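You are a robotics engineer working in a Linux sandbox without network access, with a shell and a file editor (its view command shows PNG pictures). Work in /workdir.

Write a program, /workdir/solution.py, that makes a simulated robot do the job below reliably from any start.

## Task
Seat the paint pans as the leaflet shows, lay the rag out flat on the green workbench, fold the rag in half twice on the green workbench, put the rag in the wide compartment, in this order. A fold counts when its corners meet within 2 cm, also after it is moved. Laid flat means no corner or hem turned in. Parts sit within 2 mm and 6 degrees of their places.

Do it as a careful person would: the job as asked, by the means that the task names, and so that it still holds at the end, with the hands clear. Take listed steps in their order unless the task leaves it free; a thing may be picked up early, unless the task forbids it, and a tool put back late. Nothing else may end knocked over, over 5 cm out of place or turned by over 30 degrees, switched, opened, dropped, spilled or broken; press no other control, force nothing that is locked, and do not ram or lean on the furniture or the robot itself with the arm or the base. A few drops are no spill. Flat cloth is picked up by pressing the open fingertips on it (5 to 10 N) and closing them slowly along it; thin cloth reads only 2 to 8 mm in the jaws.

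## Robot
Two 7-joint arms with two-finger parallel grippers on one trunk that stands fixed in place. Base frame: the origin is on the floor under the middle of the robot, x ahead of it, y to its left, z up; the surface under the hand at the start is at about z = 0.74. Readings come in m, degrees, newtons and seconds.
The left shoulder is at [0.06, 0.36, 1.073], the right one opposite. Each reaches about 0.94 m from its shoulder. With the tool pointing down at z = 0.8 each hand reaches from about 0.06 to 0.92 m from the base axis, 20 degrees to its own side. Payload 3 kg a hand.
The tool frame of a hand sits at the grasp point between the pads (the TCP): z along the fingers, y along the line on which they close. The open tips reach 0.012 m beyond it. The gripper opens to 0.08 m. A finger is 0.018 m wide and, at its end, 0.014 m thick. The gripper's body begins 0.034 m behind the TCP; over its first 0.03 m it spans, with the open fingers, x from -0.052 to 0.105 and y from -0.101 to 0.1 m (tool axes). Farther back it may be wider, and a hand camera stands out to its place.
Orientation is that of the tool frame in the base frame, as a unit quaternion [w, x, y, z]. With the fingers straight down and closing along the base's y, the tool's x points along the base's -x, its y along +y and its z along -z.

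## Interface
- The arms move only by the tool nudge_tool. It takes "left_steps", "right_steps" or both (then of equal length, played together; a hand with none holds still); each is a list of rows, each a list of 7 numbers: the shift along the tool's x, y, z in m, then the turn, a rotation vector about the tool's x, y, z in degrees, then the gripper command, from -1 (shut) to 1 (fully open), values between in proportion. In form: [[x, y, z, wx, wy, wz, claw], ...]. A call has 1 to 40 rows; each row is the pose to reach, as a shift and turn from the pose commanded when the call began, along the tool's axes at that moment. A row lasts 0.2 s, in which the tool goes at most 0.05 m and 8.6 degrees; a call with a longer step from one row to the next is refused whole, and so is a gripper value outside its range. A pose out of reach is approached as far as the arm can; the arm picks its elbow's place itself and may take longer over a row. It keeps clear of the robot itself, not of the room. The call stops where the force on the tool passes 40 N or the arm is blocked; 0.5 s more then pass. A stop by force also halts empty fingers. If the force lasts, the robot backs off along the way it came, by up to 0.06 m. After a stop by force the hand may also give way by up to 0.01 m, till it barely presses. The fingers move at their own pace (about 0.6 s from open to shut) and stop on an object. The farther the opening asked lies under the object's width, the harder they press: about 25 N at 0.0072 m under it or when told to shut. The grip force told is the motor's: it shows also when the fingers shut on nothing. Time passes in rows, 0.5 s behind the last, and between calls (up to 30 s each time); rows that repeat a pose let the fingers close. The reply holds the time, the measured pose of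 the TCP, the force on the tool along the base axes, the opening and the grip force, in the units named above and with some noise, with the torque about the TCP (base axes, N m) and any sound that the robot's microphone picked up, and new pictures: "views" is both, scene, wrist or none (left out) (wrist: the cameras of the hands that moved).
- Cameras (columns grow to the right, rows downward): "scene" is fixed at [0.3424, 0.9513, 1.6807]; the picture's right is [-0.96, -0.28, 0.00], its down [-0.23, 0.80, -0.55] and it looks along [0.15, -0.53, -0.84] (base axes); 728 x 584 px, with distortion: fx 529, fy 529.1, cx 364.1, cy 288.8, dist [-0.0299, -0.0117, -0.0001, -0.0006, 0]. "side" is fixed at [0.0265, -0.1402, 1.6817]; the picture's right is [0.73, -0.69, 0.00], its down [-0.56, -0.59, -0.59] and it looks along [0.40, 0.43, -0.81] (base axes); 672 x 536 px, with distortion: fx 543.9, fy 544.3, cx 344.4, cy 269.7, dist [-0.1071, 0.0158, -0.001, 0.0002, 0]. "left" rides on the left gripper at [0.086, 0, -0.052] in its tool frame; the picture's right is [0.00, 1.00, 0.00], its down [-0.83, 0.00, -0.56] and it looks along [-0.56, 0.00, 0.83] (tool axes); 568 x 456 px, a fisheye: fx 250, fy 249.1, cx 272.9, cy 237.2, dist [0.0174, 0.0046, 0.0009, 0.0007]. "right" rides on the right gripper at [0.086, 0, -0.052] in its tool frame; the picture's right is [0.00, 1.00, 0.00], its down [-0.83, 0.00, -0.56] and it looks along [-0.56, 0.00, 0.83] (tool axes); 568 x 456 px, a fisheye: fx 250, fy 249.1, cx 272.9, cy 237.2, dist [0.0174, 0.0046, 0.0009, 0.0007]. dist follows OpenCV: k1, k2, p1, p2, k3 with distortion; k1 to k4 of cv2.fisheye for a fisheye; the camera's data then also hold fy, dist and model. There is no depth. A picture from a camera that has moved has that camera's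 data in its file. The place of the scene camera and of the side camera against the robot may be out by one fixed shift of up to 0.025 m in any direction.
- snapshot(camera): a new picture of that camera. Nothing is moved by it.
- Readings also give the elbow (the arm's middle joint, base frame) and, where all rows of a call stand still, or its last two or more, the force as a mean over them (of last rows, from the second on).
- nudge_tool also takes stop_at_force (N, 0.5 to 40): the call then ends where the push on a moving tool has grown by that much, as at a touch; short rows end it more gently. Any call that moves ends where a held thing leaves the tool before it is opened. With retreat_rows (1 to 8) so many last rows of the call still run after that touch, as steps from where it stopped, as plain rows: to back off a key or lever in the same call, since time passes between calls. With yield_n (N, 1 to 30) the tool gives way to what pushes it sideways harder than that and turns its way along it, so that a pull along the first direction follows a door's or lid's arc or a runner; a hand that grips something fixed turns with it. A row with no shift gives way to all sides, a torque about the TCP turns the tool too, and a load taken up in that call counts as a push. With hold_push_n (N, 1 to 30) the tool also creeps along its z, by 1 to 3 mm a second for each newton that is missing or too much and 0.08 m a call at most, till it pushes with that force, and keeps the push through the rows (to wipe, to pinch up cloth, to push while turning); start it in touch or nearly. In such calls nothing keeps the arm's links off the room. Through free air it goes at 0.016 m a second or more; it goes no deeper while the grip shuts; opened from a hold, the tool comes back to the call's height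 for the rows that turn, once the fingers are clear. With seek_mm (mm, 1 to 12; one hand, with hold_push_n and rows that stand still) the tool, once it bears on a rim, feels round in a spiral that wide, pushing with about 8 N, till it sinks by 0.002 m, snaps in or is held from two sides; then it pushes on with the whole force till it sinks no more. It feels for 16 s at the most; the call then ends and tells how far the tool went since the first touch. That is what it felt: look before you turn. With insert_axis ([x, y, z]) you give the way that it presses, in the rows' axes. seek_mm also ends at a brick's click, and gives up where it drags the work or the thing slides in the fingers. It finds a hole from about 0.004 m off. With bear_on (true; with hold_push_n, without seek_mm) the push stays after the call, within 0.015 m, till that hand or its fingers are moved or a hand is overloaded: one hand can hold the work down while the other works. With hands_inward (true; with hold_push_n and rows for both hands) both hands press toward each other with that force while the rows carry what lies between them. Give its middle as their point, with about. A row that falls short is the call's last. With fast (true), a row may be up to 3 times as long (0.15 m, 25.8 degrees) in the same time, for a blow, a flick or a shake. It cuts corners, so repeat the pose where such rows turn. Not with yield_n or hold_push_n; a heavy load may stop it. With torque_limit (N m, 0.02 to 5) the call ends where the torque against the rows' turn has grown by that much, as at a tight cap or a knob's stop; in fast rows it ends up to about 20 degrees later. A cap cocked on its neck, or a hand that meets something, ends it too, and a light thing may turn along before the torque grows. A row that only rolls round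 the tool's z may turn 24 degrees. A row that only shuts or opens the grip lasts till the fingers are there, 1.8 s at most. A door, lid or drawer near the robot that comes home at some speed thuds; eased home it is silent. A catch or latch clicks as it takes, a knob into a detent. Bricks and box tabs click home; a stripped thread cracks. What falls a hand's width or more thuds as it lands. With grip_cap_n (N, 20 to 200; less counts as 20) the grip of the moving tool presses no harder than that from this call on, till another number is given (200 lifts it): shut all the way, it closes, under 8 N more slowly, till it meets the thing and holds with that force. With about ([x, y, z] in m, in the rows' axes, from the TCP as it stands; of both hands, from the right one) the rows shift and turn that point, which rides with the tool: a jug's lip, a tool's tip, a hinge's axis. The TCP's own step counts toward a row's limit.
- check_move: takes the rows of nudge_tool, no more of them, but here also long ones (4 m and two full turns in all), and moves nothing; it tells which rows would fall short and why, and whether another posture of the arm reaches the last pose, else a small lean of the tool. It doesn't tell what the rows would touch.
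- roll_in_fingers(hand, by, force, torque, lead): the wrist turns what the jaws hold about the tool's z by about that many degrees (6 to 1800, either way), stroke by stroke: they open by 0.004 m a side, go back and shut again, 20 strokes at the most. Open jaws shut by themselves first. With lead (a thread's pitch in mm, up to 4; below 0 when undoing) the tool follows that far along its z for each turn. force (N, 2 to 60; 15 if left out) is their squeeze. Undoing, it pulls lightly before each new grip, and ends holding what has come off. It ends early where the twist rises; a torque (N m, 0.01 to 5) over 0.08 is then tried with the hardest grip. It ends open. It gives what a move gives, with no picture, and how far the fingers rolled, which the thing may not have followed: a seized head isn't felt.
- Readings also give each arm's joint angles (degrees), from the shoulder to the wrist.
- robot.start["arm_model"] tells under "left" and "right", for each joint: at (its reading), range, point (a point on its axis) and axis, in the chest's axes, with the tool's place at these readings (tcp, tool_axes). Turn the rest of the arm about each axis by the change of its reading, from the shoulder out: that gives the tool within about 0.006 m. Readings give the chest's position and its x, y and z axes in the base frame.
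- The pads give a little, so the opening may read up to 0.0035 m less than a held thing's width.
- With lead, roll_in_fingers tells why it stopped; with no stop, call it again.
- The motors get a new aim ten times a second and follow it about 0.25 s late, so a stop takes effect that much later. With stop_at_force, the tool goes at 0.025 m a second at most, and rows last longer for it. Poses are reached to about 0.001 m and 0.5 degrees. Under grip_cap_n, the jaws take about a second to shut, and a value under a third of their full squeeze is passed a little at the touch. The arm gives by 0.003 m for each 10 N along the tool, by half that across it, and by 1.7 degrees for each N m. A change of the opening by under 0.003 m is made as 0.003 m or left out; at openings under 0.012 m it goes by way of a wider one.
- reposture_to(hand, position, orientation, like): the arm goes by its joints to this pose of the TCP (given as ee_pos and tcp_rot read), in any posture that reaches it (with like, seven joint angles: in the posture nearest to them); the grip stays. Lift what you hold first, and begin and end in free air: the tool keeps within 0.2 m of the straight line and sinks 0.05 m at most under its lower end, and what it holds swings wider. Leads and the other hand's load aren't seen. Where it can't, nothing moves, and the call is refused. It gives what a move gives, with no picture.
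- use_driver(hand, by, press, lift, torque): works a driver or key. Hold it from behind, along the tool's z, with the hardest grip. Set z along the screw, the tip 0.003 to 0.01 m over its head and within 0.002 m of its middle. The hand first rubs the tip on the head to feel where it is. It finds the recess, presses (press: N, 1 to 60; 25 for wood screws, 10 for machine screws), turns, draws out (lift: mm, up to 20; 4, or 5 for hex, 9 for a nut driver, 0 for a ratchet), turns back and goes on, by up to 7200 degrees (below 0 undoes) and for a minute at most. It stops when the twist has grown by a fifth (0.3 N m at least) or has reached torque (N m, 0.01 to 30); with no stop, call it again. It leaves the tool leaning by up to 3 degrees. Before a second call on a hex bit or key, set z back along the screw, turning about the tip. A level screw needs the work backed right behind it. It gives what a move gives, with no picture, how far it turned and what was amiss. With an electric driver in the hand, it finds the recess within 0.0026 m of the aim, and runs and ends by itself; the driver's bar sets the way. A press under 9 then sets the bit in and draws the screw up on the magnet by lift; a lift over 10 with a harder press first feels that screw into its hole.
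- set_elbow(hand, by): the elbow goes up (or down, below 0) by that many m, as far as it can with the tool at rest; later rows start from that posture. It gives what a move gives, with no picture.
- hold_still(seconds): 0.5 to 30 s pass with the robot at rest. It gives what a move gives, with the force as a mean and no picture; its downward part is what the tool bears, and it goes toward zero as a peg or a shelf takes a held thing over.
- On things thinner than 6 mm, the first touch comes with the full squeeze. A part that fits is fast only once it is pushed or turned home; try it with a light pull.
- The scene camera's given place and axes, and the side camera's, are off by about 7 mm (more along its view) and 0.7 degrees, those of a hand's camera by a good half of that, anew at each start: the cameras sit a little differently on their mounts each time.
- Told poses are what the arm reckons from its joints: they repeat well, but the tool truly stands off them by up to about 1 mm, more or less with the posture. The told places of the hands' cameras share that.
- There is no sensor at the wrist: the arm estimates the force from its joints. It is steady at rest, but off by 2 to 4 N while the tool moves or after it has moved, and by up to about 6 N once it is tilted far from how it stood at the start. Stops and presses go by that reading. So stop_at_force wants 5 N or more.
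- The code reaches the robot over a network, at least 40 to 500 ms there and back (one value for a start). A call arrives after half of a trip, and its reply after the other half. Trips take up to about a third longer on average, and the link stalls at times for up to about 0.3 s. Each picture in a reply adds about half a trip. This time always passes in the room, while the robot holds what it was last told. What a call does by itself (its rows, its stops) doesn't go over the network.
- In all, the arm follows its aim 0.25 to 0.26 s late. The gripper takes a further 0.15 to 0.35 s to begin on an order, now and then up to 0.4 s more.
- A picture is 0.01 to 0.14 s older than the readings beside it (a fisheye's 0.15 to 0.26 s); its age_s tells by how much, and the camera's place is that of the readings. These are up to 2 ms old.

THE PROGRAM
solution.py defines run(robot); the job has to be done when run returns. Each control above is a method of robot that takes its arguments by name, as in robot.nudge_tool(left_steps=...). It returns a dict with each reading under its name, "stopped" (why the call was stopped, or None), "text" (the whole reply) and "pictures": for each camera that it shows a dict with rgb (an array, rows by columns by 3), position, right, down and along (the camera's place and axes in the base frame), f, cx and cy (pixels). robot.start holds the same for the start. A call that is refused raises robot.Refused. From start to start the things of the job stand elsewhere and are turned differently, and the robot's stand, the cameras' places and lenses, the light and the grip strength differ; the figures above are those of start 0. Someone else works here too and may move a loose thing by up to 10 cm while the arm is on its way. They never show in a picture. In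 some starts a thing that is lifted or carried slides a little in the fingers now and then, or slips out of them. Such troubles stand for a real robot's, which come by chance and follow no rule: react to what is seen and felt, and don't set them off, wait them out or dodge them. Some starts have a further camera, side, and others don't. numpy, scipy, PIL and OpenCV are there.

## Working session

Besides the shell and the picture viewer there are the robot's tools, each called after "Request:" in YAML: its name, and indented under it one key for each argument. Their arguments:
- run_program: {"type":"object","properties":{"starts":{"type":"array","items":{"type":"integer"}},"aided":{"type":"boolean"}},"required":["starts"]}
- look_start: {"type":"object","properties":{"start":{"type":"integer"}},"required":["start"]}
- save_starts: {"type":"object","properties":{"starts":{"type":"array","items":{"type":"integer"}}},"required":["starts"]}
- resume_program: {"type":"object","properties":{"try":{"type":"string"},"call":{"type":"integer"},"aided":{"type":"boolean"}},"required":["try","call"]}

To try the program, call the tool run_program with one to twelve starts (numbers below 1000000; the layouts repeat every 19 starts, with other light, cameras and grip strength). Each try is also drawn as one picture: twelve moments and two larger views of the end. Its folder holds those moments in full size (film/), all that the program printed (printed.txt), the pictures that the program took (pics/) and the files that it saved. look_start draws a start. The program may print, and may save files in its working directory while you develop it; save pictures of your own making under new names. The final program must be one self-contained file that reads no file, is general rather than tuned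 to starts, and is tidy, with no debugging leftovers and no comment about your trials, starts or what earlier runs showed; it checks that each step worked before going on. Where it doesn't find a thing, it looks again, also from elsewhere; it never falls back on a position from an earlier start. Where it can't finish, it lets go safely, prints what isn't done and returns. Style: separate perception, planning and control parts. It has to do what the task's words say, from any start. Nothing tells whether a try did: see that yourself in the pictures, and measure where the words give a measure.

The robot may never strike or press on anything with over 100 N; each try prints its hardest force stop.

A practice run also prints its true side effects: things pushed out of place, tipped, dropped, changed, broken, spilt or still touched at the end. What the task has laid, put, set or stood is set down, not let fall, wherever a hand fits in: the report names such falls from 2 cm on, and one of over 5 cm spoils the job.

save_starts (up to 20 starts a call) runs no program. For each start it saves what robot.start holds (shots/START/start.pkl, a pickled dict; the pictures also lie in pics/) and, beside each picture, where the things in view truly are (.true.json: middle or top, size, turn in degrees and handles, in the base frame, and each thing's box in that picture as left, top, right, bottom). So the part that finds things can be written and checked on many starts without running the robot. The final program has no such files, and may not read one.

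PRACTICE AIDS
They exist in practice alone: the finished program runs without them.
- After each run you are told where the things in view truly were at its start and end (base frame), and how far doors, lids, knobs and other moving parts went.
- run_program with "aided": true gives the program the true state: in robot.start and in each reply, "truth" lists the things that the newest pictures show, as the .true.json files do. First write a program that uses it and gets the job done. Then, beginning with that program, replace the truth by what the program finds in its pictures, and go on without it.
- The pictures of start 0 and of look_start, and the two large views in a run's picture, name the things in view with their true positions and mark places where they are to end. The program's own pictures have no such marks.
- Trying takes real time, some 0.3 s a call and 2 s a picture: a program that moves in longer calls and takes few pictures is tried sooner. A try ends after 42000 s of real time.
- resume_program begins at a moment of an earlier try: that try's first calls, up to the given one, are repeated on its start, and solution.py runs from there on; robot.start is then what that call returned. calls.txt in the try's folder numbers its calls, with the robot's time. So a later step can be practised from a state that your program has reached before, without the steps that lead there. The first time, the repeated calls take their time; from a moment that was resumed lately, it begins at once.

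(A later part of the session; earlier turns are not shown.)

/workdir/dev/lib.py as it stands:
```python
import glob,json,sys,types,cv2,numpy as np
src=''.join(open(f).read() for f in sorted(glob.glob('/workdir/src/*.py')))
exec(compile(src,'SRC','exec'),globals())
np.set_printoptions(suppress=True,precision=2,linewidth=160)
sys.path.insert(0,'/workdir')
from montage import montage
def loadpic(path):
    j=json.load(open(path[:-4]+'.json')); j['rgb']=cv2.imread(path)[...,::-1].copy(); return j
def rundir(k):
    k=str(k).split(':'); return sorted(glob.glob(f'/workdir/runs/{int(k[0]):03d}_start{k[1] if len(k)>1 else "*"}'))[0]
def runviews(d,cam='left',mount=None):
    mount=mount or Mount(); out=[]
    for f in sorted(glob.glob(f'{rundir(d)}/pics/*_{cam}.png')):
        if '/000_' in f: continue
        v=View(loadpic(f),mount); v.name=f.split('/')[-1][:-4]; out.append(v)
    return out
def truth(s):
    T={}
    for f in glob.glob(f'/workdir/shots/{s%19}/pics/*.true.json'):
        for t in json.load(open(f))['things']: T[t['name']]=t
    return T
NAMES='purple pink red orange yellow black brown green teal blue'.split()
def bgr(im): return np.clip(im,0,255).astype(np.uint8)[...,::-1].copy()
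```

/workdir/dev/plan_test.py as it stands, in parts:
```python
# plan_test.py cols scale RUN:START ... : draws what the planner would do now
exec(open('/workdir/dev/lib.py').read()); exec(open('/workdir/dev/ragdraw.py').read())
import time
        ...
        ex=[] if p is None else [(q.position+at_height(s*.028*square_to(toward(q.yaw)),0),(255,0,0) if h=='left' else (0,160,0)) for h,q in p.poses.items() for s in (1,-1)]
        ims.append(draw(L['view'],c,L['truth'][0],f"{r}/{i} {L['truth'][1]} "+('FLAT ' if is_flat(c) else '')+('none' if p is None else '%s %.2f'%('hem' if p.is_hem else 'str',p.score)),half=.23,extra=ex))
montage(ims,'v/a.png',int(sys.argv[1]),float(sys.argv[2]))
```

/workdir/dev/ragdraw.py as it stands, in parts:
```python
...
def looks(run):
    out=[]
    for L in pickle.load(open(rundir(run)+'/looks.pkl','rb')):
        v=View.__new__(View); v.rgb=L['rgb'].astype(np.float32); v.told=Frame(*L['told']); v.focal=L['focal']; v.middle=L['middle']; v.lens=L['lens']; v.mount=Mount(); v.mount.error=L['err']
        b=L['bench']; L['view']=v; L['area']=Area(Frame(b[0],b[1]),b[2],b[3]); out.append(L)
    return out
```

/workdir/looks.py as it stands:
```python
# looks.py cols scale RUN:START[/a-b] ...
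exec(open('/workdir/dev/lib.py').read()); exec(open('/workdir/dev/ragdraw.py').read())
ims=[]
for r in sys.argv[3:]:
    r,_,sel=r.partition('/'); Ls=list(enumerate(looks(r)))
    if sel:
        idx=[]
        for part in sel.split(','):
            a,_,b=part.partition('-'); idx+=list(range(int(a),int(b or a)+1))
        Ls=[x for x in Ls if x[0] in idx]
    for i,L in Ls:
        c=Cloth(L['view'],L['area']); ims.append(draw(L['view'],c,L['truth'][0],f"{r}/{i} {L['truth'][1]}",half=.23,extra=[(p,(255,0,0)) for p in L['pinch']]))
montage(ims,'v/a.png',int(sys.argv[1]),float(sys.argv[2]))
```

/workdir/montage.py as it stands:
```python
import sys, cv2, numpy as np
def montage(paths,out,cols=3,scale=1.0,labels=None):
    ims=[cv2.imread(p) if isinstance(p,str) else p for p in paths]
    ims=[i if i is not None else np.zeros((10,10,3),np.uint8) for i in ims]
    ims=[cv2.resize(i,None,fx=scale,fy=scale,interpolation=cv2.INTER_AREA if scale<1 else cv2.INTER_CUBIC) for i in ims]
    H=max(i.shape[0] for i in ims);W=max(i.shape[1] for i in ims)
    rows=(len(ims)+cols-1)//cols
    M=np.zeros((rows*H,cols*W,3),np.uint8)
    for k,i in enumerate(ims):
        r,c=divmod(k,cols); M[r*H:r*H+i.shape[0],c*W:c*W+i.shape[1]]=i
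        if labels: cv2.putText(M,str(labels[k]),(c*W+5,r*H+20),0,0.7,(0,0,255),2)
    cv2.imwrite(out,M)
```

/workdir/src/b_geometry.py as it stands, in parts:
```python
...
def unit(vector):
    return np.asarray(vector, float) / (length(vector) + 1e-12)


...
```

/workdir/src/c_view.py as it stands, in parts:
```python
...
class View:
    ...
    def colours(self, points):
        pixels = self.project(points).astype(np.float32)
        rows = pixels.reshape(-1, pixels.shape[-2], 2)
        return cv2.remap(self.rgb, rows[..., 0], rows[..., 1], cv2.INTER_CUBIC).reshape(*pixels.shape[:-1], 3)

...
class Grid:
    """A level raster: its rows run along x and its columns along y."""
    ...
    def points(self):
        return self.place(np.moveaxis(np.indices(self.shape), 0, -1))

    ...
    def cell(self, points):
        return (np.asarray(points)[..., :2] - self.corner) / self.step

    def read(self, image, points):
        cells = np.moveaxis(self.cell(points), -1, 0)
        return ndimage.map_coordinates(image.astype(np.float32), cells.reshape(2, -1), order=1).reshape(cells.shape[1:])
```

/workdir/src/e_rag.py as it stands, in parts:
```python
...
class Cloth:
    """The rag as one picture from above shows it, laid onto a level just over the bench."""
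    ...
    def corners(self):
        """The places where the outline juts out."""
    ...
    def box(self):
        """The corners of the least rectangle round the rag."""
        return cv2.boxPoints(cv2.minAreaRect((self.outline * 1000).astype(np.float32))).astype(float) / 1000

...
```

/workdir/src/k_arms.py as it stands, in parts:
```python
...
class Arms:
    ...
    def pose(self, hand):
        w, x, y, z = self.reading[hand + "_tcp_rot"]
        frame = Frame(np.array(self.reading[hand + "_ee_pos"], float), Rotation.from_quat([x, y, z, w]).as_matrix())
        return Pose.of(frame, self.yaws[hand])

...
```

Request:
run_program:
  starts: [1,3,5,8,11,14]
  aided: true

```text
start 1: the program ran to its end; ended at 275 s after 100 calls; force stops 0; side effects: none; picture: runs/027_start1/film.png
truly, at the start (base frame, m): yellow paint pan middle [0.408, 0.63, 0.756], turned 1.0 degrees; orange paint pan middle [0.33, 0.54, 0.756], turned 36.0 degrees; red paint pan middle [0.408, 0.466, 0.756], turned 0.0 degrees; pink paint pan middle [0.315, 0.387, 0.755], turned 90.0 degrees; purple paint pan middle [0.321, 0.699, 0.756], turned -43.0 degrees; blue paint pan middle [0.408, 0.384, 0.756], turned 3.0 degrees; teal paint pan middle [0.408, 0.548, 0.756], turned -3.0 degrees; green paint pan middle [0.345, 0.466, 0.756], turned -1.0 degrees; brown paint pan middle [0.345, 0.63, 0.756], turned 0.0 degrees; black paint pan middle [0.377, 0.76, 0.756], turned 108.0 degrees; rag middle [0.515, 0.011, 0.767], its own corners [[0.563, 0.024, 0.741], [0.497, 0.104, 0.741], [0.566, 0.063, 0.797], [0.497, -0.11, 0.741]], 21% lying open; green workbench top [0.707, 0.518, 0.74], turned 90.0 degrees; wide compartment top [0.577, 0.641, 0.755],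 turned 90.0 degrees; paint board middle [0.515, 0.548, 0.75], turned -90.0 degrees; sketch box middle [0.577, 0.548, 0.761], turned -90.0 degrees
truly, at the end (base frame, m): yellow paint pan middle [0.408, 0.63, 0.756], turned 1.0 degrees; orange paint pan middle [0.33, 0.54, 0.756], turned 36.0 degrees; red paint pan middle [0.408, 0.466, 0.756], turned 0.0 degrees; pink paint pan middle [0.315, 0.387, 0.755], turned 90.0 degrees; purple paint pan middle [0.321, 0.699, 0.756], turned -43.0 degrees; blue paint pan middle [0.408, 0.384, 0.756], turned 3.0 degrees; teal paint pan middle [0.408, 0.548, 0.756], turned -3.0 degrees; green paint pan middle [0.345, 0.466, 0.756], turned -1.0 degrees; brown paint pan middle [0.345, 0.63, 0.756], turned 0.0 degrees; black paint pan middle [0.377, 0.76, 0.756], turned 108.0 degrees; rag middle [0.626, 0.012, 0.742], its own corners [[0.782, 0.17, 0.746], [0.783, -0.143, 0.741], [0.469, -0.146, 0.741], [0.468, 0.163, 0.741]], 100% lying open; green workbench top [0.707, 0.518, 0.74], turned 90.0 degrees; wide compartment top [0.577, 0.641, 0.755], turned 90.0 degrees; blue t-shirt middle [0.765, -0.329, 0.735], its own corners (two of the hem, then the upper outer ends) [[0.77, -0.248, 0.702], [0.788, -0.324, 0.701], [0.667, -0.345, 0.701], [0.838, -0.268, 0.703]], the middle of its top edge [0.712, -0.421, 0.702], 17% lying open

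start 3: the program ran to its end; ended at 379 s after 129 calls; force stops 0; side effects: none; picture: runs/027_start3/film.png
truly, at the start (base frame, m): yellow paint pan middle [0.358, 0.63, 0.756], turned 1.0 degrees; orange paint pan middle [0.261, 0.528, 0.754], turned 137.0 degrees; red paint pan middle [0.358, 0.466, 0.756], turned 0.0 degrees; pink paint pan middle [0.258, 0.408, 0.751], turned -179.0 degrees; purple paint pan middle [0.279, 0.675, 0.756], turned 11.0 degrees; blue paint pan middle [0.319, 0.38, 0.756], turned -174.0 degrees; teal paint pan middle [0.346, 0.535, 0.756], turned 19.0 degrees; green paint pan middle [0.295, 0.466, 0.756], turned -1.0 degrees; brown paint pan middle [0.284, 0.591, 0.756], turned 123.0 degrees; black paint pan middle [0.37, 0.746, 0.756], turned -3.0 degrees; rag middle [0.409, 0.065, 0.765], its own corners [[0.459, 0.087, 0.744], [0.407, 0.179, 0.741], [0.473, 0.113, 0.772], [0.418, -0.047, 0.741]], 20% lying open; green workbench top [0.657, 0.518, 0.74], turned 90.0 degrees; wide compartment top [0.527, 0.641, 0.755], turned 90.0 degrees; paint board middle [0.465, 0.548, 0.75], turned -90.0 degrees; sketch box middle [0.527, 0.548, 0.761], turned -90.0 degrees; blue t-shirt middle [0.715, -0.329, 0.735], its own corners (two of the hem, then the upper outer ends) [[0.72, -0.248, 0.702], [0.738, -0.324, 0.701], [0.617, -0.345, 0.701], [0.788, -0.268, 0.703]], the middle of its top edge [0.662, -0.421, 0.702], 17% lying open
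truly, at the end (base frame, m): yellow paint pan middle [0.358, 0.63, 0.756], turned 1.0 degrees; orange paint pan middle [0.261, 0.528, 0.754], turned 137.0 degrees; red paint pan middle [0.358, 0.466, 0.756], turned 0.0 degrees; pink paint pan middle [0.258, 0.408, 0.751], turned -179.0 degrees; purple paint pan middle [0.279, 0.675, 0.756], turned 11.0 degrees; blue paint pan middle [0.319, 0.38, 0.756], turned -174.0 degrees; teal paint pan middle [0.346, 0.535, 0.756], turned 19.0 degrees; green paint pan middle [0.295, 0.466, 0.756], turned -1.0 degrees; brown paint pan middle [0.284, 0.591, 0.756], turned 123.0 degrees; black paint pan middle [0.37, 0.746, 0.756], turned -3.0 degrees; rag middle [0.542, 0.012, 0.742], its own corners [[0.379, -0.139, 0.741], [0.679, -0.134, 0.741], [0.704, 0.164, 0.741], [0.424, 0.152, 0.741]], 99% lying open; green workbench top [0.657, 0.518, 0.74], turned 90.0 degrees; wide compartment top [0.527, 0.641, 0.755], turned 90.0 degrees; blue t-shirt middle [0.715, -0.329, 0.735], its own corners (two of the hem, then the upper outer ends) [[0.72, -0.248, 0.702], [0.738, -0.324, 0.701], [0.617, -0.345, 0.701], [0.788, -0.268, 0.703]], the middle of its top edge [0.662, -0.421, 0.702], 17% lying open; sketch box middle [0.527, 0.548, 0.761], turned -90.0 degrees; paint board middle [0.465, 0.548, 0.75], turned -90.0 degrees
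the rag does not lie flat

start 5: the program ran to its end; ended at 161 s after 71 calls; force stops 6, the hardest at 64 N; side effects: none; picture: runs/027_start5/film.png
truly, at the start (base frame, m): yellow paint pan middle [0.408, 0.73, 0.756], turned 1.0 degrees; orange paint pan middle [0.361, 0.651, 0.756], turned -3.0 degrees; red paint pan middle [0.408, 0.566, 0.756], turned 0.0 degrees; pink paint pan middle [0.307, 0.489, 0.753], turned 128.0 degrees; purple paint pan middle [0.335, 0.851, 0.756], turned -179.0 degrees; blue paint pan middle [0.408, 0.484, 0.756], turned 3.0 degrees; teal paint pan middle [0.408, 0.648, 0.756], turned -3.0 degrees; green paint pan middle [0.345, 0.566, 0.756], turned -1.0 degrees; brown paint pan middle [0.311, 0.763, 0.753], turned -22.0 degrees; black paint pan middle [0.409, 0.859, 0.756], turned -35.0 degrees; rag middle [0.544, 0.139, 0.765], its own corners [[0.593, 0.138, 0.741], [0.554, 0.255, 0.754], [0.568, 0.145, 0.792], [0.53, 0.005, 0.741]], 23% lying open; green workbench top [0.707, 0.618, 0.74], turned 90.0 degrees; wide compartment top [0.577, 0.742, 0.755], turned 90.0 degrees; paint board middle [0.515, 0.648, 0.75], turned -90.0 degrees; sketch box middle [0.577, 0.648, 0.761], turned -90.0 degrees; blue t-shirt middle [0.765, -0.229, 0.735], its own corners (two of the hem, then the upper outer ends) [[0.77, -0.148, 0.702], [0.788, -0.224, 0.701], [0.667, -0.245, 0.701], [0.838, -0.168, 0.703]], the middle of its top edge [0.712, -0.321, 0.702], 17% lying open
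truly, at the end (base frame, m): yellow paint pan middle [0.408, 0.73, 0.756], turned 1.0 degrees; orange paint pan middle [0.361, 0.651, 0.756], turned -3.0 degrees; red paint pan middle [0.408, 0.566, 0.756], turned 0.0 degrees; pink paint pan middle [0.307, 0.489, 0.753], turned 128.0 degrees; purple paint pan middle [0.335, 0.851, 0.756], turned -179.0 degrees; blue paint pan middle [0.408, 0.484, 0.756], turned 3.0 degrees; teal paint pan middle [0.408, 0.648, 0.756], turned -3.0 degrees; green paint pan middle [0.345, 0.566, 0.756], turned -1.0 degrees; brown paint pan middle [0.311, 0.763, 0.753], turned -22.0 degrees; black paint pan middle [0.409, 0.859, 0.756], turned -35.0 degrees; rag middle [0.588, -0.034, 0.747], its own corners [[0.511, -0.047, 0.743], [0.465, 0.039, 0.75], [0.541, -0.107, 0.757], [0.757, -0.064, 0.741]], 40% lying open; green workbench top [0.707, 0.618, 0.74], turned 90.0 degrees; wide compartment top [0.577, 0.742, 0.755], turned 90.0 degrees; blue t-shirt middle [0.765, -0.229, 0.735], its own corners (two of the hem, then the upper outer ends) [[0.77, -0.148, 0.702], [0.788, -0.224, 0.701], [0.667, -0.245, 0.701], [0.838, -0.168, 0.703]], the middle of its top edge [0.712, -0.321, 0.702], 17% lying open
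the rag does not lie flat

start 8: the program ran to its end; ended at 303 s after 103 calls; force stops 0; side effects: none; picture: runs/027_start8/film.png
truly, at the start (base frame, m): yellow paint pan middle [0.36, 0.608, 0.756], turned 86.0 degrees; orange paint pan middle [0.295, 0.498, 0.756], turned 3.0 degrees; red paint pan middle [0.358, 0.416, 0.756], turned 0.0 degrees; pink paint pan middle [0.295, 0.334, 0.756], turned 2.0 degrees; purple paint pan middle [0.261, 0.642, 0.754], turned 108.0 degrees; blue paint pan middle [0.358, 0.334, 0.756], turned 3.0 degrees; teal paint pan middle [0.362, 0.481, 0.756], turned 106.0 degrees; green paint pan middle [0.273, 0.419, 0.756], turned 75.0 degrees; brown paint pan middle [0.272, 0.567, 0.756], turned -100.0 degrees; black paint pan middle [0.294, 0.709, 0.756], turned -126.0 degrees; rag middle [0.52, -0.003, 0.766], its own corners [[0.584, 0.018, 0.749], [0.508, 0.092, 0.75], [0.579, 0.038, 0.804], [0.539, -0.109, 0.741]], 20% lying open; green workbench top [0.657, 0.468, 0.74], turned 90.0 degrees; wide compartment top [0.527, 0.591, 0.755], turned 90.0 degrees
truly, at the end (base frame, m): yellow paint pan middle [0.36, 0.608, 0.756], turned 86.0 degrees; orange paint pan middle [0.295, 0.498, 0.756], turned 3.0 degrees; red paint pan middle [0.358, 0.416, 0.756], turned 0.0 degrees; pink paint pan middle [0.295, 0.334, 0.756], turned 2.0 degrees; purple paint pan middle [0.261, 0.642, 0.754], turned 108.0 degrees; blue paint pan middle [0.358, 0.334, 0.756], turned 3.0 degrees; teal paint pan middle [0.362, 0.481, 0.756], turned 106.0 degrees; green paint pan middle [0.273, 0.419, 0.756], turned 75.0 degrees; brown paint pan middle [0.272, 0.567, 0.756], turned -100.0 degrees; black paint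 pan middle [0.294, 0.709, 0.756], turned -126.0 degrees; rag middle [0.631, 0.001, 0.742], its own corners [[0.473, 0.158, 0.745], [0.477, -0.154, 0.745], [0.791, -0.154, 0.741], [0.787, 0.153, 0.748]], 99% lying open; green workbench top [0.657, 0.468, 0.74], turned 90.0 degrees; wide compartment top [0.527, 0.591, 0.755], turned 90.0 degrees; blue t-shirt middle [0.715, -0.379, 0.735], its own corners (two of the hem, then the upper outer ends) [[0.72, -0.298, 0.702], [0.738, -0.374, 0.701], [0.617, -0.395, 0.701], [0.788, -0.318, 0.703]], the middle of its top edge [0.662, -0.471, 0.702], 17% lying open

start 11: the program ran to its end; ended at 297 s after 106 calls; force stops 0; side effects: none; picture: runs/027_start11/film.png
truly, at the start (base frame, m): yellow paint pan middle [0.416, 0.613, 0.756], turned -150.0 degrees; orange paint pan middle [0.329, 0.762, 0.756], turned 90.0 degrees; red paint pan middle [0.408, 0.466, 0.756], turned 0.0 degrees; pink paint pan middle [0.345, 0.384, 0.756], turned 2.0 degrees; purple paint pan middle [0.345, 0.712, 0.756], turned -3.0 degrees; blue paint pan middle [0.408, 0.384, 0.756], turned 3.0 degrees; teal paint pan middle [0.4, 0.536, 0.756], turned 23.0 degrees; green paint pan middle [0.345, 0.466, 0.756], turned -1.0 degrees; brown paint pan middle [0.311, 0.554, 0.754], turned 61.0 degrees; black paint pan middle [0.356, 0.628, 0.756], turned -94.0 degrees; rag middle [0.589, 0.05, 0.765], its own corners [[0.624, 0.074, 0.741], [0.547, 0.141, 0.748], [0.611, 0.039, 0.792], [0.593, -0.097, 0.741]], 24% lying open; green workbench top [0.707, 0.518, 0.74], turned 90.0 degrees; wide compartment top [0.577, 0.642, 0.755], turned 90.0 degrees; paint board middle [0.515, 0.548, 0.75], turned -90.0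 degrees; sketch box middle [0.577, 0.548, 0.761], turned -90.0 degrees
truly, at the end (base frame, m): yellow paint pan middle [0.416, 0.613, 0.756], turned -150.0 degrees; orange paint pan middle [0.329, 0.762, 0.756], turned 90.0 degrees; red paint pan middle [0.408, 0.466, 0.756], turned 0.0 degrees; pink paint pan middle [0.345, 0.384, 0.756], turned 2.0 degrees; purple paint pan middle [0.345, 0.712, 0.756], turned -3.0 degrees; blue paint pan middle [0.408, 0.384, 0.756], turned 3.0 degrees; teal paint pan middle [0.4, 0.536, 0.756], turned 23.0 degrees; green paint pan middle [0.345, 0.466, 0.756], turned -1.0 degrees; brown paint pan middle [0.311, 0.554, 0.754], turned 61.0 degrees; black paint pan middle [0.356, 0.628, 0.756], turned -94.0 degrees; rag middle [0.627, 0.012, 0.742], its own corners [[0.783, -0.143, 0.741], [0.785, 0.165, 0.747], [0.471, 0.17, 0.741], [0.47, -0.142, 0.741]], 98% lying open; green workbench top [0.707, 0.518, 0.74], turned 90.0 degrees; wide compartment top [0.577, 0.642, 0.755], turned 90.0 degrees; blue t-shirt middle [0.765, -0.329, 0.735], its own corners (two of the hem, then the upper outer ends) [[0.77, -0.248, 0.702], [0.788, -0.324, 0.701], [0.667, -0.345, 0.701], [0.838, -0.268, 0.703]], the middle of its top edge [0.713, -0.42, 0.702], 17% lying open

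start 14: the program ran to its end; ended at 253 s after 95 calls; force stops 2, the hardest at 47 N; side effects: none; picture: runs/027_start14/film.png
truly, at the start (base frame, m): yellow paint pan middle [0.351, 0.71, 0.756], turned 91.0 degrees; orange paint pan middle [0.293, 0.787, 0.756], turned -102.0 degrees; red paint pan middle [0.358, 0.577, 0.756], turned 90.0 degrees; pink paint pan middle [0.295, 0.484, 0.756], turned 2.0 degrees; purple paint pan middle [0.259, 0.86, 0.753], turned 108.0 degrees; blue paint pan middle [0.358, 0.484, 0.756], turned 3.0 degrees; teal paint pan middle [0.358, 0.648, 0.756], turned -3.0 degrees; green paint pan middle [0.258, 0.567, 0.753], turned 57.0 degrees; brown paint pan middle [0.295, 0.73, 0.756], turned 0.0 degrees; black paint pan middle [0.368, 0.83, 0.756], turned 96.0 degrees; rag middle [0.469, 0.101, 0.763], its own corners [[0.512, 0.124, 0.741], [0.423, 0.209, 0.752], [0.482, 0.105, 0.788], [0.483, -0.026, 0.741]], 25% lying open; green workbench top [0.657, 0.618, 0.74], turned 90.0 degrees; wide compartment top [0.527, 0.742, 0.755], turned 90.0 degrees; paint board middle [0.465, 0.648, 0.75], turned -90.0 degrees; sketch box middle [0.527, 0.648, 0.761], turned -90.0 degrees
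truly, at the end (base frame, m): yellow paint pan middle [0.351, 0.71, 0.756], turned 91.0 degrees; orange paint pan middle [0.293, 0.787, 0.756], turned -102.0 degrees; red paint pan middle [0.358, 0.577, 0.756], turned 90.0 degrees; pink paint pan middle [0.295, 0.484, 0.756], turned 2.0 degrees; purple paint pan middle [0.259, 0.86, 0.753], turned 108.0 degrees; blue paint pan middle [0.358, 0.484, 0.756], turned 3.0 degrees; teal paint pan middle [0.358, 0.648, 0.756], turned -3.0 degrees; green paint pan middle [0.258, 0.567, 0.753], turned 57.0 degrees; brown paint pan middle [0.295, 0.73, 0.756], turned 0.0 degrees; black paint pan middle [0.368, 0.83, 0.756], turned 96.0 degrees; rag middle [0.629, 0.115, 0.742], its own corners [[0.473, -0.033, 0.749], [0.784, -0.04, 0.741], [0.786, 0.27, 0.741], [0.481, 0.255, 0.741]], 96% lying open; green workbench top [0.657, 0.618, 0.74], turned 90.0 degrees; wide compartment top [0.527, 0.742, 0.755], turned 90.0 degrees; blue t-shirt middle [0.715, -0.229, 0.735], its own corners (two of the hem, then the upper outer ends) [[0.72, -0.148, 0.702], [0.738, -0.224, 0.701], [0.617, -0.245, 0.701], [0.788, -0.168, 0.703]], the middle of its top edge [0.662, -0.32, 0.702], 17% lying open
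the rag does not lie flat
```

```bash
cd /workdir; for s in 1 3 5 8 11 14; do echo "--- $s"; cut -c1-150 runs/027_start$s/log.txt | grep -v 'spread w' | awk 'NR>1' | head -42; done
```

```text
--- 1
[15] look 0 size 0.21 sides [188  86 177  84]  open 0.21 0.803  t 28.7
[15]   plan stretch 0.08 out [1.  0.2]
[19]   pinch True l [517  78 760] y-70 w3.2 z756 r [501 -76 760] y122 w2.3 z756  c1@33 c3@34
[22]    stopped: stopped in row 10 (left hand): the force on the tool changed by as much as was asked; the commanded pose now l
[22]   taut 154->221 w 0.0032 0.0021
[30] TRAVEL FAILED [('left', '[ 728   -9 1067] y0', '[ 685   -3 1067] y-0')]
[31] look 1 size 0.53 sides [203 225 252 252]  open 0.53 0.781  t 73.8
[31]   plan hem 0.56 out [-1.   0.3]
[35]   pinch True l [587  97 760] y-98 w2.3 z754 r [565 -89 760] y69 w4.4 z754  c1@37 c0@39
[38]    stopped: stopped in row 5 (left hand): the force on the tool changed by as much as was asked; the commanded pose now li
[38]   taut 186->204 w 0.0023 0.0029
[45] look 2 size 0.84 sides [313 244 297 286]  open 0.85 0.766  t 115.4
[45]   plan hem 0.94 out [-0.1  1. ]
[50]   pinch True l [672 126 760] y-176 w2.3 z754 r [407  93 760] y7 w3.8 z754  c2@37 c1@39
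[52]   taut 268->268 w 0.0023 0.0023
[59] look 3 size 0.98 sides [312 310 307 294]  open 0.98 0.749  t 160.5
[59]   plan hem 0.85 out [ 0.1 -1. ]
[64]   pinch True l [ 665 -117  760] y-175 w2.3 z754 r [ 405 -116  760] y2 w2.3 z754  c0@35 c1@37
[67]   taut 262->271 w 0.0023 0.0023
[74] look 4 size 0.94 sides [285 306 316 309]  open 0.93 0.761  t 203.3
[74]   plan hem 1.02 out [-1.  -0.1]
[78]   pinch True l [505 150 760] y-84 w2.3 z754 r [ 500 -114  760] y92 w2.3 z754  c3@37 c2@38
[80]   taut 263->263 w 0.0023 0.0023
[87] look 5 size 0.99 sides [304 314 312 308]  open 0.99 0.753  t 238.7
[87]   plan hem 1.03 out [ 1. -0.]
[91]   pinch True l [670 141 760] y-90 w2.3 z754 r [ 663 -126  760] y86 w2.5 z754  c0@35 c1@36
[93]   taut 266->266 w 0.0023 0.0023
[100] look 6 size 1.00 sides [315 308 311 313]  open 1.0 0.748  t 275.2
[100] done 275.2 real 737
--- 3
[17] look 0 size 0.20 sides [232  57 175  92]  open 0.2 0.808  t 31.2
[17]   plan stretch 0.11 out [-1.   0.2]
[21]   pinch True l [417 143 759] y-96 w3.0 z756 r [391 -22 759] y72 w4.3 z755  c1@38 c3@37
[24]    stopped: stopped in row 18 (right hand): the force on the tool changed by as much as was asked; the commanded pose now 
[24]   taut 165->317 w 0.0019 0.0043
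[33] look 1 size 0.55 sides [331  71 272 291]  open 0.55 0.788  t 81.8
[33]   plan hem 0.53 out [0.4 0.9]
[37]   pinch True l [428 195 759] y-2 w2.7 z755 r [606  42 759] y136 w3.2 z754  c1@39 c0@38
[40]    stopped: stopped in row 4 (left hand): the force on the tool changed by as much as was asked; the commanded pose now li
[40]   taut 233->241 w 0.0027 0.0024
[47] look 2 size 0.92 sides [303 309 295 298]  open 0.91 0.757  t 125.3
[47]   plan hem 0.85 out [-1. -0.]
[51]   pinch True l [518 153 759] y-92 w4.6 z755 r [ 503 -104  759] y94 w3.8 z754  c2@38 c3@36
[54]   taut 256->271 w 0.0024 0.0035
[61] look 3 size 0.95 sides [294 310 309 307]  open 0.95 0.761  t 166.3
[61]   plan hem 0.86 out [ 1.  -0.1]
[65]   pinch True l [665 132 759] y-88 w3.5 z755 r [ 649 -130  759] y80 w2.4 z754  c1@35 c0@37
[68]   taut 262->271 w 0.0024 0.0024
[75] look 4 size 0.96 sides [298 309 312 306]  open 0.96 0.758  t 207.2
[75]   plan hem 1.01 out [-1.   0.1]
[79]   pinch True l [500 144 759] y-93 w2.4 z755 r [ 506 -124  759] y85 w2.4 z754  c2@38 c3@34
[81]   taut 266->266 w 0.0024 0.0024
[88] look 5 size 0.97 sides [313 302 313 299]  open 0.96 0.759  t 246.4
[88]   plan hem 0.93 out [-0. -1.]
[93]   pinch True l [ 407 -109  759] y-3 w2.4 z755 r [ 676 -113  759] y182 w3.8 z754  c3@35 c0@34
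[95]   taut 269->269 w 0.0024 0.0024
[102] UNWIND right [8.2, -34.3, -0.1, 159.4, -0.1, 55.0, -22.0]
[104] look 6 size 0.99 sides [316 311 309 288]  open 0.98 0.758  t 297.9
[104]   plan hem 0.94 out [ 1.  -0.1]
[108]   pinch True l [675 130 759] y-91 w5.1 z755 r [ 660 -136  759] y84 w2.4 z754  c2@39 c1@32
[110]   taut 266->266 w 0.0024 0.0024
[117] look 7 size 1.00 sides [314 300 317 295]  open 0.98 0.748  t 340.0
[117]   plan hem 0.39 out [-1. -0.]
[121]   pinch True l [506 134 759] y-91 w4.9 z755 r [ 508 -125  759] y92 w2.4 z754  c3@24 c0@36
[124]    stopped: stopped in row 2 (left hand): the force on the tool changed by as much as was asked; the commanded pose now li
[124]   taut 259->259 w 0.0024 0.0024
[129] done 379.4 real 1022
--- 5
[15] look 0 size 0.23 sides [196 113 167 120]  open 0.23 0.806  t 27.5
[15]   plan stretch 0.16 out [ 1.  -0.1]
[19]   pinch True l [549 227 756] y-90 w8.1 z755 r [514  49 756] y90 w2.4 z754  c1@28 c3@47
[20]    stopped: stopped in row 2 (left hand): the held thing left the tool; the commanded pose is now the measured one
[22]   taut 182->391 w 0.0 0.0024
[31] look 1 size 0.37 sides [335 139 288  56] cut open 0.39 0.776  t 73.8
[31]   plan hem 0.18 out [ 0.1 -1. ]
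[36]   pinch False l [731 -23 756] y-164 w4.4 z756 r [499 -53 756] y-0 w0.0 z755  c3@49 c0@18
[41] look 2 size 0.35 sides [349 128 287  38] cut open 0.4 0.765  t 101.7
[41]   plan stretch 0.12 out [0.2 1. ]
[42]    stopped: stopped in row 10 (left hand): the force on the tool passed its limit at 64 N (the readings are from after the
[42] TRAVEL FAILED [('left', '[454   5 826] y-15', '[580  11 973] y0'), ('right', '[727 -34 826] y161', '[ 556 -134  946] y90')]
[42]   pinch False l [454   5 756] y-15 w46.0 z973 r [727 -34 756] y161 w45.8 z946  c1@36 c3@42
[46] look 3 size 0.36 sides [349 128 286  42] cut open 0.4 0.765  t 112.8
[46]   plan stretch 0.12 out [0.2 1. ]
[48] UNWIND right [21.5, -20.4, 0.8, 148.7, 0.1, 51.8, -7.8]
[49]    stopped: stopped in row 10 (left hand): the force on the tool passed its limit at 51 N (the readings are from after the
[49] TRAVEL FAILED [('left', '[458   5 826] y-15', '[582   6 974] y-1'), ('right', '[728 -34 826] y160', '[ 556 -132  943] y90')]
[49]   pinch False l [458   5 756] y-15 w46.0 z974 r [728 -34 756] y160 w45.8 z943  c1@35 c3@41
[53] look 4 size 0.36 sides [350 128 287  40] cut open 0.4 0.765  t 129.0
[53]   plan stretch 0.12 out [0.2 1. ]
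[54]    stopped: stopped in row 10 (left hand): the force on the tool passed its limit at 48 N (the readings are from after the
[54] TRAVEL FAILED [('left', '[454   5 826] y-15', '[583   8 973] y-1'), ('right', '[727 -34 826] y161', '[ 557 -132  942] y90')]
[54]   pinch False l [454   5 756] y-15 w46.0 z973 r [727 -34 756] y161 w45.8 z942  c1@36 c3@42
[58] look 5 size 0.36 sides [349 127 287  42] cut open 0.4 0.765  t 137.8
[58]   plan stretch 0.12 out [0.2 1. ]
[59]    stopped: stopped in row 10 (left hand): the force on the tool passed its limit at 55 N (the readings are from after the
[59] TRAVEL FAILED [('left', '[457   5 826] y-15', '[584   8 972] y-1'), ('right', '[727 -35 826] y160', '[ 556 -131  944] y89')]
[59]   pinch False l [457   5 756] y-15 w46.0 z972 r [727 -35 756] y160 w45.8 z944  c1@35 c3@42
[63] look 6 size 0.35 sides [348 128 287  41] cut open 0.4 0.765  t 146.3
[63]   plan stretch 0.12 out [0.2 1. ]
[64]    stopped: stopped in row 10 (left hand): the force on the tool passed its limit at 51 N (the readings are from after the
[64] TRAVEL FAILED [('left', '[454   4 826] y-15', '[580   6 972] y-0'), ('right', '[727 -35 826] y160', '[ 556 -134  942] y91')]
[64]   pinch False l [454   4 756] y-15 w46.0 z972 r [727 -35 756] y160 w45.8 z942  c1@37 c3@42
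[68] look 7 size 0.36 sides [349 128 288  39] cut open 0.4 0.765  t 155.6
[68]   plan stretch 0.12 out [0.2 1. ]
[69]    stopped: stopped in row 10 (left hand): the force on the tool passed its limit at 60 N (the readings are from after the
[69] TRAVEL FAILED [('left', '[455   4 826] y-15', '[583   8 971] y-1'), ('right', '[724 -36 826] y161', '[ 556 -133  942] y90')]
[69]   pinch False l [455   4 756] y-15 w46.0 z971 r [724 -36 756] y161 w45.8 z942  c1@36 c3@43
[71] done 161.4 real 258
--- 8
[15] look 0 size 0.21 sides [207  71 164 101]  open 0.2 0.809  t 30.8
[15]   plan stretch 0.08 out [-1.  0.]
[19]   pinch True l [538  63 759] y-84 w3.2 z756 r [506 -96 759] y90 w4.8 z754  c1@41 c3@36
[22]    stopped: stopped in row 10 (left hand): the force on the tool changed by as much as was asked; the commanded pose now l
[22]   taut 162->231 w 0.0029 0.0048
[31] look 1 size 0.39 sides [113 226 265 178]  open 0.39 0.784  t 78.2
[31]   plan hem 0.16 out [ 0.7 -0.7]
[35]   pinch True l [562  49 759] y-128 w6.4 z755 r [430 -89 759] y44 w3.5 z755  c0@36 c3@46
[38]    stopped: stopped in row 3 (right hand): the force on the tool changed by as much as was asked; the commanded pose now l
[38]   taut 191->194 w 0.0064 0.0032
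[46] TRAVEL FAILED [('left', '[ 735  -13 1066] y0', '[ 684   -4 1065] y0')]
[47] look 2 size 0.68 sides [297 194 240 262]  open 0.67 0.773  t 125.4
[47]   plan hem 0.51 out [-0.2  1. ]
[52]   pinch True l [771  93 759] y-175 w3.8 z754 r [526  55 759] y17 w6.7 z754  c0@25 c1@35
[55]   taut 248->271 w 0.0038 0.0026
[62] look 3 size 0.84 sides [242 292 295 307]  open 0.83 0.76  t 174.0
[62]   plan hem 0.93 out [1.  0.2]
[66]   pinch True l [615 166 759] y-72 w5.1 z754 r [667 -88 759] y100 w2.6 z754  c3@38 c2@35
[69]   taut 257->271 w 0.0026 0.0026
[76] look 4 size 0.94 sides [309 307 315 277]  open 0.94 0.758  t 216.9
[76]   plan hem 0.93 out [-1.  0.]
[80]   pinch True l [507 129 759] y-94 w5.8 z754 r [ 505 -129  759] y93 w4.5 z754  c0@35 c1@36
[83]   taut 257->271 w 0.0022 0.0026
[90] look 5 size 0.97 sides [312 295 310 313]  open 0.96 0.758  t 260.3
[90]   plan hem 0.93 out [1. 0.]
[94]   pinch True l [662 141 759] y-83 w5.1 z754 r [ 668 -125  759] y86 w2.6 z754  c3@29 c2@38
[96]   taut 266->266 w 0.0026 0.0026
[103] look 6 size 0.99 sides [316 312 313 309]  open 0.99 0.757  t 302.0
[103] done 302.0 real 822
--- 11
[17] look 0 size 0.24 sides [150 119 177 139]  open 0.24 0.805  t 31.8
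[17]   plan hem 0.16 out [-0.9 -0.4]
[21]   pinch True l [561 106 759] y-96 w6.8 z758 r [596 -63 759] y141 w1.8 z755  c1@38 c3@34
[24]   taut 170->271 w 0.0026 0.0018
[33] look 1 size 0.48 sides [ 78 275 235 280]  open 0.48 0.774  t 79.2
[33]   plan hem 0.42 out [0.5 0.9]
[37]   pinch True l [441 167 759] y-7 w3.1 z755 r [611   8 759] y132 w4.4 z754  c1@27 c0@34
[40]    stopped: stopped in row 4 (left hand): the force on the tool changed by as much as was asked; the commanded pose now li
[40]   taut 234->246 w 0.0029 0.0024
[48] TRAVEL FAILED [('left', '[ 717   39 1067] y0', '[ 703   32 1066] y0')]
[49] look 2 size 0.88 sides [305 280 277 277]  open 0.88 0.762  t 125.4
[49]   plan hem 0.29 out [-1.  0.]
[53]   pinch True l [564 197 759] y-104 w2.4 z754 r [525 -47 759] y104 w2.9 z754  c2@37 c3@38
[56]    stopped: stopped in row 3 (right hand): the force on the tool changed by as much as was asked; the commanded pose now l
[56]   taut 245->245 w 0.0024 0.0029
[65] look 3 size 0.90 sides [289 283 300 304] cut open 0.9 0.765  t 168.6
[65]   plan hem 0.94 out [ 1. -0.]
[69]   pinch True l [656  86 759] y-90 w5.3 z754 r [ 636 -165  759] y84 w4.6 z753  c1@33 c0@42
[72]    stopped: stopped in row 2 (right hand): the force on the tool changed by as much as was asked; the commanded pose now l
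[72]   taut 250->252 w 0.0026 0.0022
[79] look 4 size 0.93 sides [305 305 294 299]  open 0.93 0.765  t 211.4
[79]   plan hem 0.97 out [-1.  0.]
[83]   pinch True l [515 153 759] y-93 w2.4 z754 r [ 505 -109  759] y91 w4.8 z754  c2@37 c3@32
[86]    stopped: stopped in row 2 (right hand): the force on the tool changed by as much as was asked; the commanded pose now l
[86]   taut 261->260 w 0.0024 0.0024
[93] look 5 size 0.95 sides [298 310 315 309]  open 0.93 0.758  t 254.5
[93]   plan hem 0.92 out [ 1.  -0.1]
[97]   pinch True l [662 136 759] y-92 w4.8 z754 r [ 660 -134  759] y82 w4.4 z753  c1@32 c0@37
[99]   taut 268->268 w 0.0024 0.0022
[106] look 6 size 0.98 sides [310 312 308 316]  open 0.98 0.757  t 296.9
[106] done 296.9 real 782
--- 14
[17] look 0 size 0.25 sides [163 136 176 122]  open 0.25 0.799  t 32.0
[17]   plan stretch 0.11 out [0.9 0.4]
[21]   pinch True l [452 178 759] y-58 w2.5 z755 r [481  13 759] y135 w3.7 z756  c1@42 c3@39
[24]    stopped: stopped in row 18 (right hand): the force on the tool changed by as much as was asked; the commanded pose now 
[24]   taut 168->318 w 0.0025 0.0037
[32] TRAVEL FAILED [('left', '[ 786  133 1067] y0', '[ 741  135 1066] y0')]
[33] look 1 size 0.44 sides [274 255  53 338]  open 0.44 0.77  t 79.3
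[33]   plan hem 0.53 out [-0.7 -0.7]
[37]   pinch True l [614 150 759] y-53 w5.0 z755 r [743 -13 759] y147 w4.0 z755  c0@30 c3@24
[40]    stopped: stopped in row 6 (right hand): the force on the tool changed by as much as was asked; the commanded pose now l
[40]   taut 208->232 w 0.0025 0.0037
[49] look 2 size 0.69 sides [255 250 204 311]  open 0.69 0.774  t 127.1
[49]   plan hem 0.94 out [0.1 1. ]
[50] TRAVEL FAILED [('left', '[400 197 829] y-1', '[447 171 913] y-1'), ('right', '[661 156 829] y167', '[603  73 895] y136')]
[50]   pinch False l [400 197 759] y-1 w42.8 z913 r [661 156 759] y167 w43.1 z895  c2@37 c1@33
[54] look 3 size 0.69 sides [257 251 202 312]  open 0.69 0.774  t 140.2
[54]   plan hem 0.93 out [0.1 1. ]
[57]    stopped: stopped in row 7 (left hand): the force on the tool passed its limit at 47 N (the readings are from after the 
[58]    stopped: stopped in row 1 (left hand): the force on the tool passed its limit at 47 N (the readings are from after the 
[58]   pinch True l [399 197 759] y-2 w3.1 z755 r [661 156 759] y167 w3.4 z754  c2@37 c1@33
[60]   taut 266->266 w 0.0031 0.0025
[67] look 4 size 0.98 sides [308 294 311 309]  open 0.96 0.755  t 180.9
[67]   plan hem 0.86 out [ 0. -1.]
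[69] TRAVEL FAILED [('left', '[497  -8 829] y-3', '[501  -5 866] y-3'), ('right', '[761 -13 829] y184', '[726 -32 876] y169')]
[69]   pinch False l [497  -8 759] y-3 w43.1 z866 r [761 -13 759] y184 w42.8 z876  c0@35 c1@36
[73] UNWIND right [23.3, -28.2, 0.3, 154.9, 0.2, 53.1, -6.4]
[75] look 5 size 0.98 sides [293 312 309 310]  open 0.96 0.755  t 200.7
[75]   plan hem 0.88 out [ 0. -1.]
[77] TRAVEL FAILED [('left', '[498  -9 829] y-3', '[503  -5 865] y-3'), ('right', '[761 -13 829] y183', '[725 -31 876] y169')]
[77]   pinch False l [498  -9 759] y-3 w43.1 z865 r [761 -13 759] y183 w42.8 z876  c0@35 c1@36
[81] UNWIND right [23.4, -28.2, 0.1, 154.8, 0.4, 53.3, -6.5]
[83] look 6 size 0.98 sides [293 311 309 310]  open 0.96 0.755  t 221.4
[83]   plan hem 0.86 out [ 0. -1.]
[85] TRAVEL FAILED [('left', '[498  -9 829] y-3', '[503  -5 865] y-2'), ('right', '[761 -13 829] y183', '[727 -33 876] y168')]
[85]   pinch False l [498  -9 759] y-3 w43.1 z865 r [761 -13 759] y183 w42.8 z876  c0@35 c1@36
[89] UNWIND right [23.3, -28.0, 0.3, 154.7, 0.1, 53.2, -6.5]
[91] look 7 size 0.98 sides [309 293 312 309]  open 0.96 0.755  t 241.2
[91]   plan hem 0.88 out [ 0. -1.]
[93] TRAVEL FAILED [('left', '[497  -8 829] y-2', '[502  -6 866] y-2'), ('right', '[761 -13 829] y183', '[726 -32 874] y169')]
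[93]   pinch False l [497  -8 759] y-2 w43.1 z866 r [761 -13 759] y183 w42.8 z874  c0@34 c1@36
[95] done 252.5 real 518
```

```bash
cd /workdir && python looks.py 8 0.48 27:1 27:3 27:8 27:11 27:14 27:5/0-2
```

```text
(no output)
```

View /workdir/v/a.png

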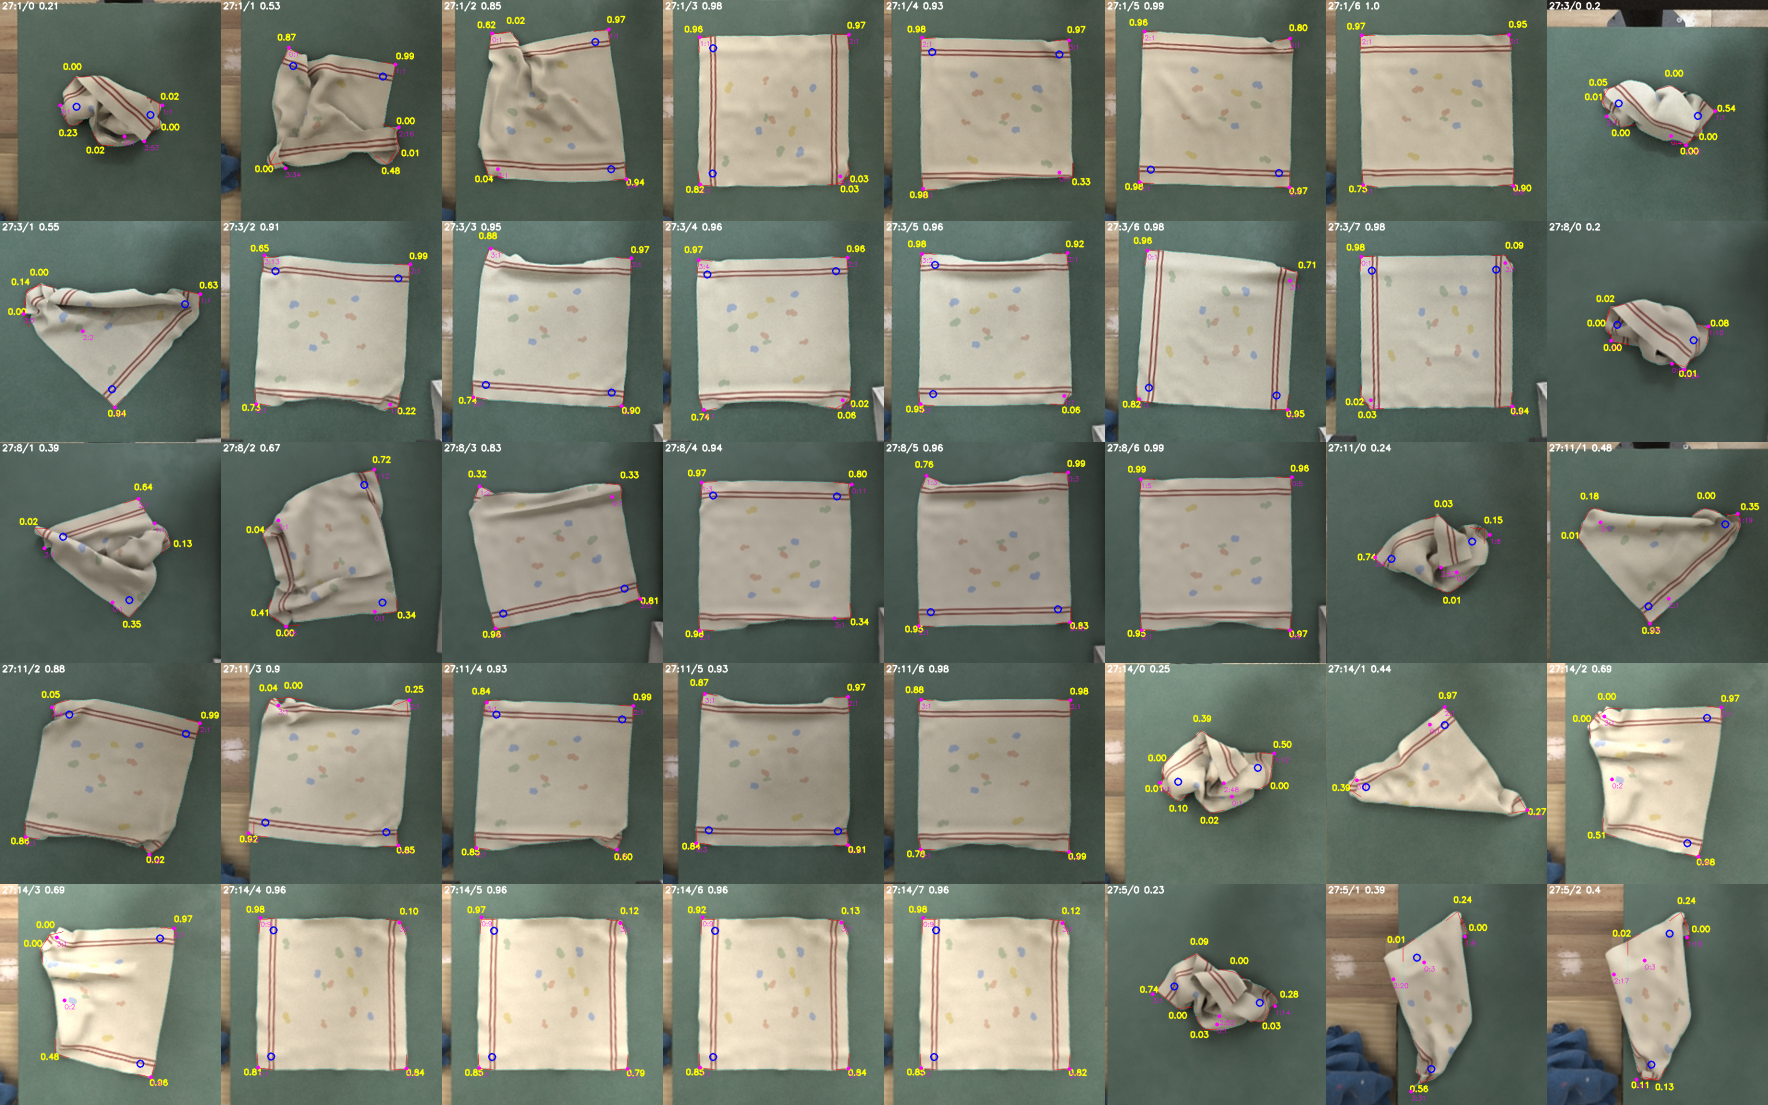

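```bash
cd /workdir
cat > corners.py <<'E'
# corners.py RUN:START/a-b ... : the four corners of each look, enlarged
exec(open('/workdir/dev/lib.py').read()); exec(open('/workdir/dev/ragdraw.py').read())
ims=[]
for r in sys.argv[3:]:
    r,_,sel=r.partition('/'); Ls=list(enumerate(looks(r))); a,_,b=sel.partition('-')
    for i,L in Ls[int(a):int(b or a)+1]:
        c=Cloth(L['view'],L['area']); q=c.box(); m=q.mean(0); T=[]
        q=sorted(q,key=lambda p:(p[0]>m[0],p[1]>m[1]))
        for p in q:
            g=Grid(p+.035*unit(m-p),.05,c.grid.z,.0007); im=bgr(L['view'].colours(g.points())); P=lambda p: tuple(int(round(v)) for v in g.cell(np.asarray(p))[::-1])
            if L['truth'][0] is not None:
              for k,t in enumerate(L['truth'][0]): cv2.circle(im,P(t),2,(255,0,255),-1); cv2.putText(im,'%d:%d'%(k,round((t[2]-.74)*1e3)),P(t+[.012,0,0]),0,.4,(255,0,255),1)
            for t in L['pinch']: cv2.circle(im,P(t),3,(255,0,0),1)
            T.append(im)
        im=np.vstack([np.hstack(T[:2]),np.hstack(T[2:])]); cv2.putText(im,f"{r}/{i} {L['truth'][1]}",(80,150),0,.55,(0,0,0),2); ims.append(im)
montage(ims,'v/a.png',int(sys.argv[1]),float(sys.argv[2]))
E
python corners.py 6 1 27:3/2-7 27:11/2-6 27:14/4 27:1/3-6 27:8/4-5
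```

```text
(no output)
```

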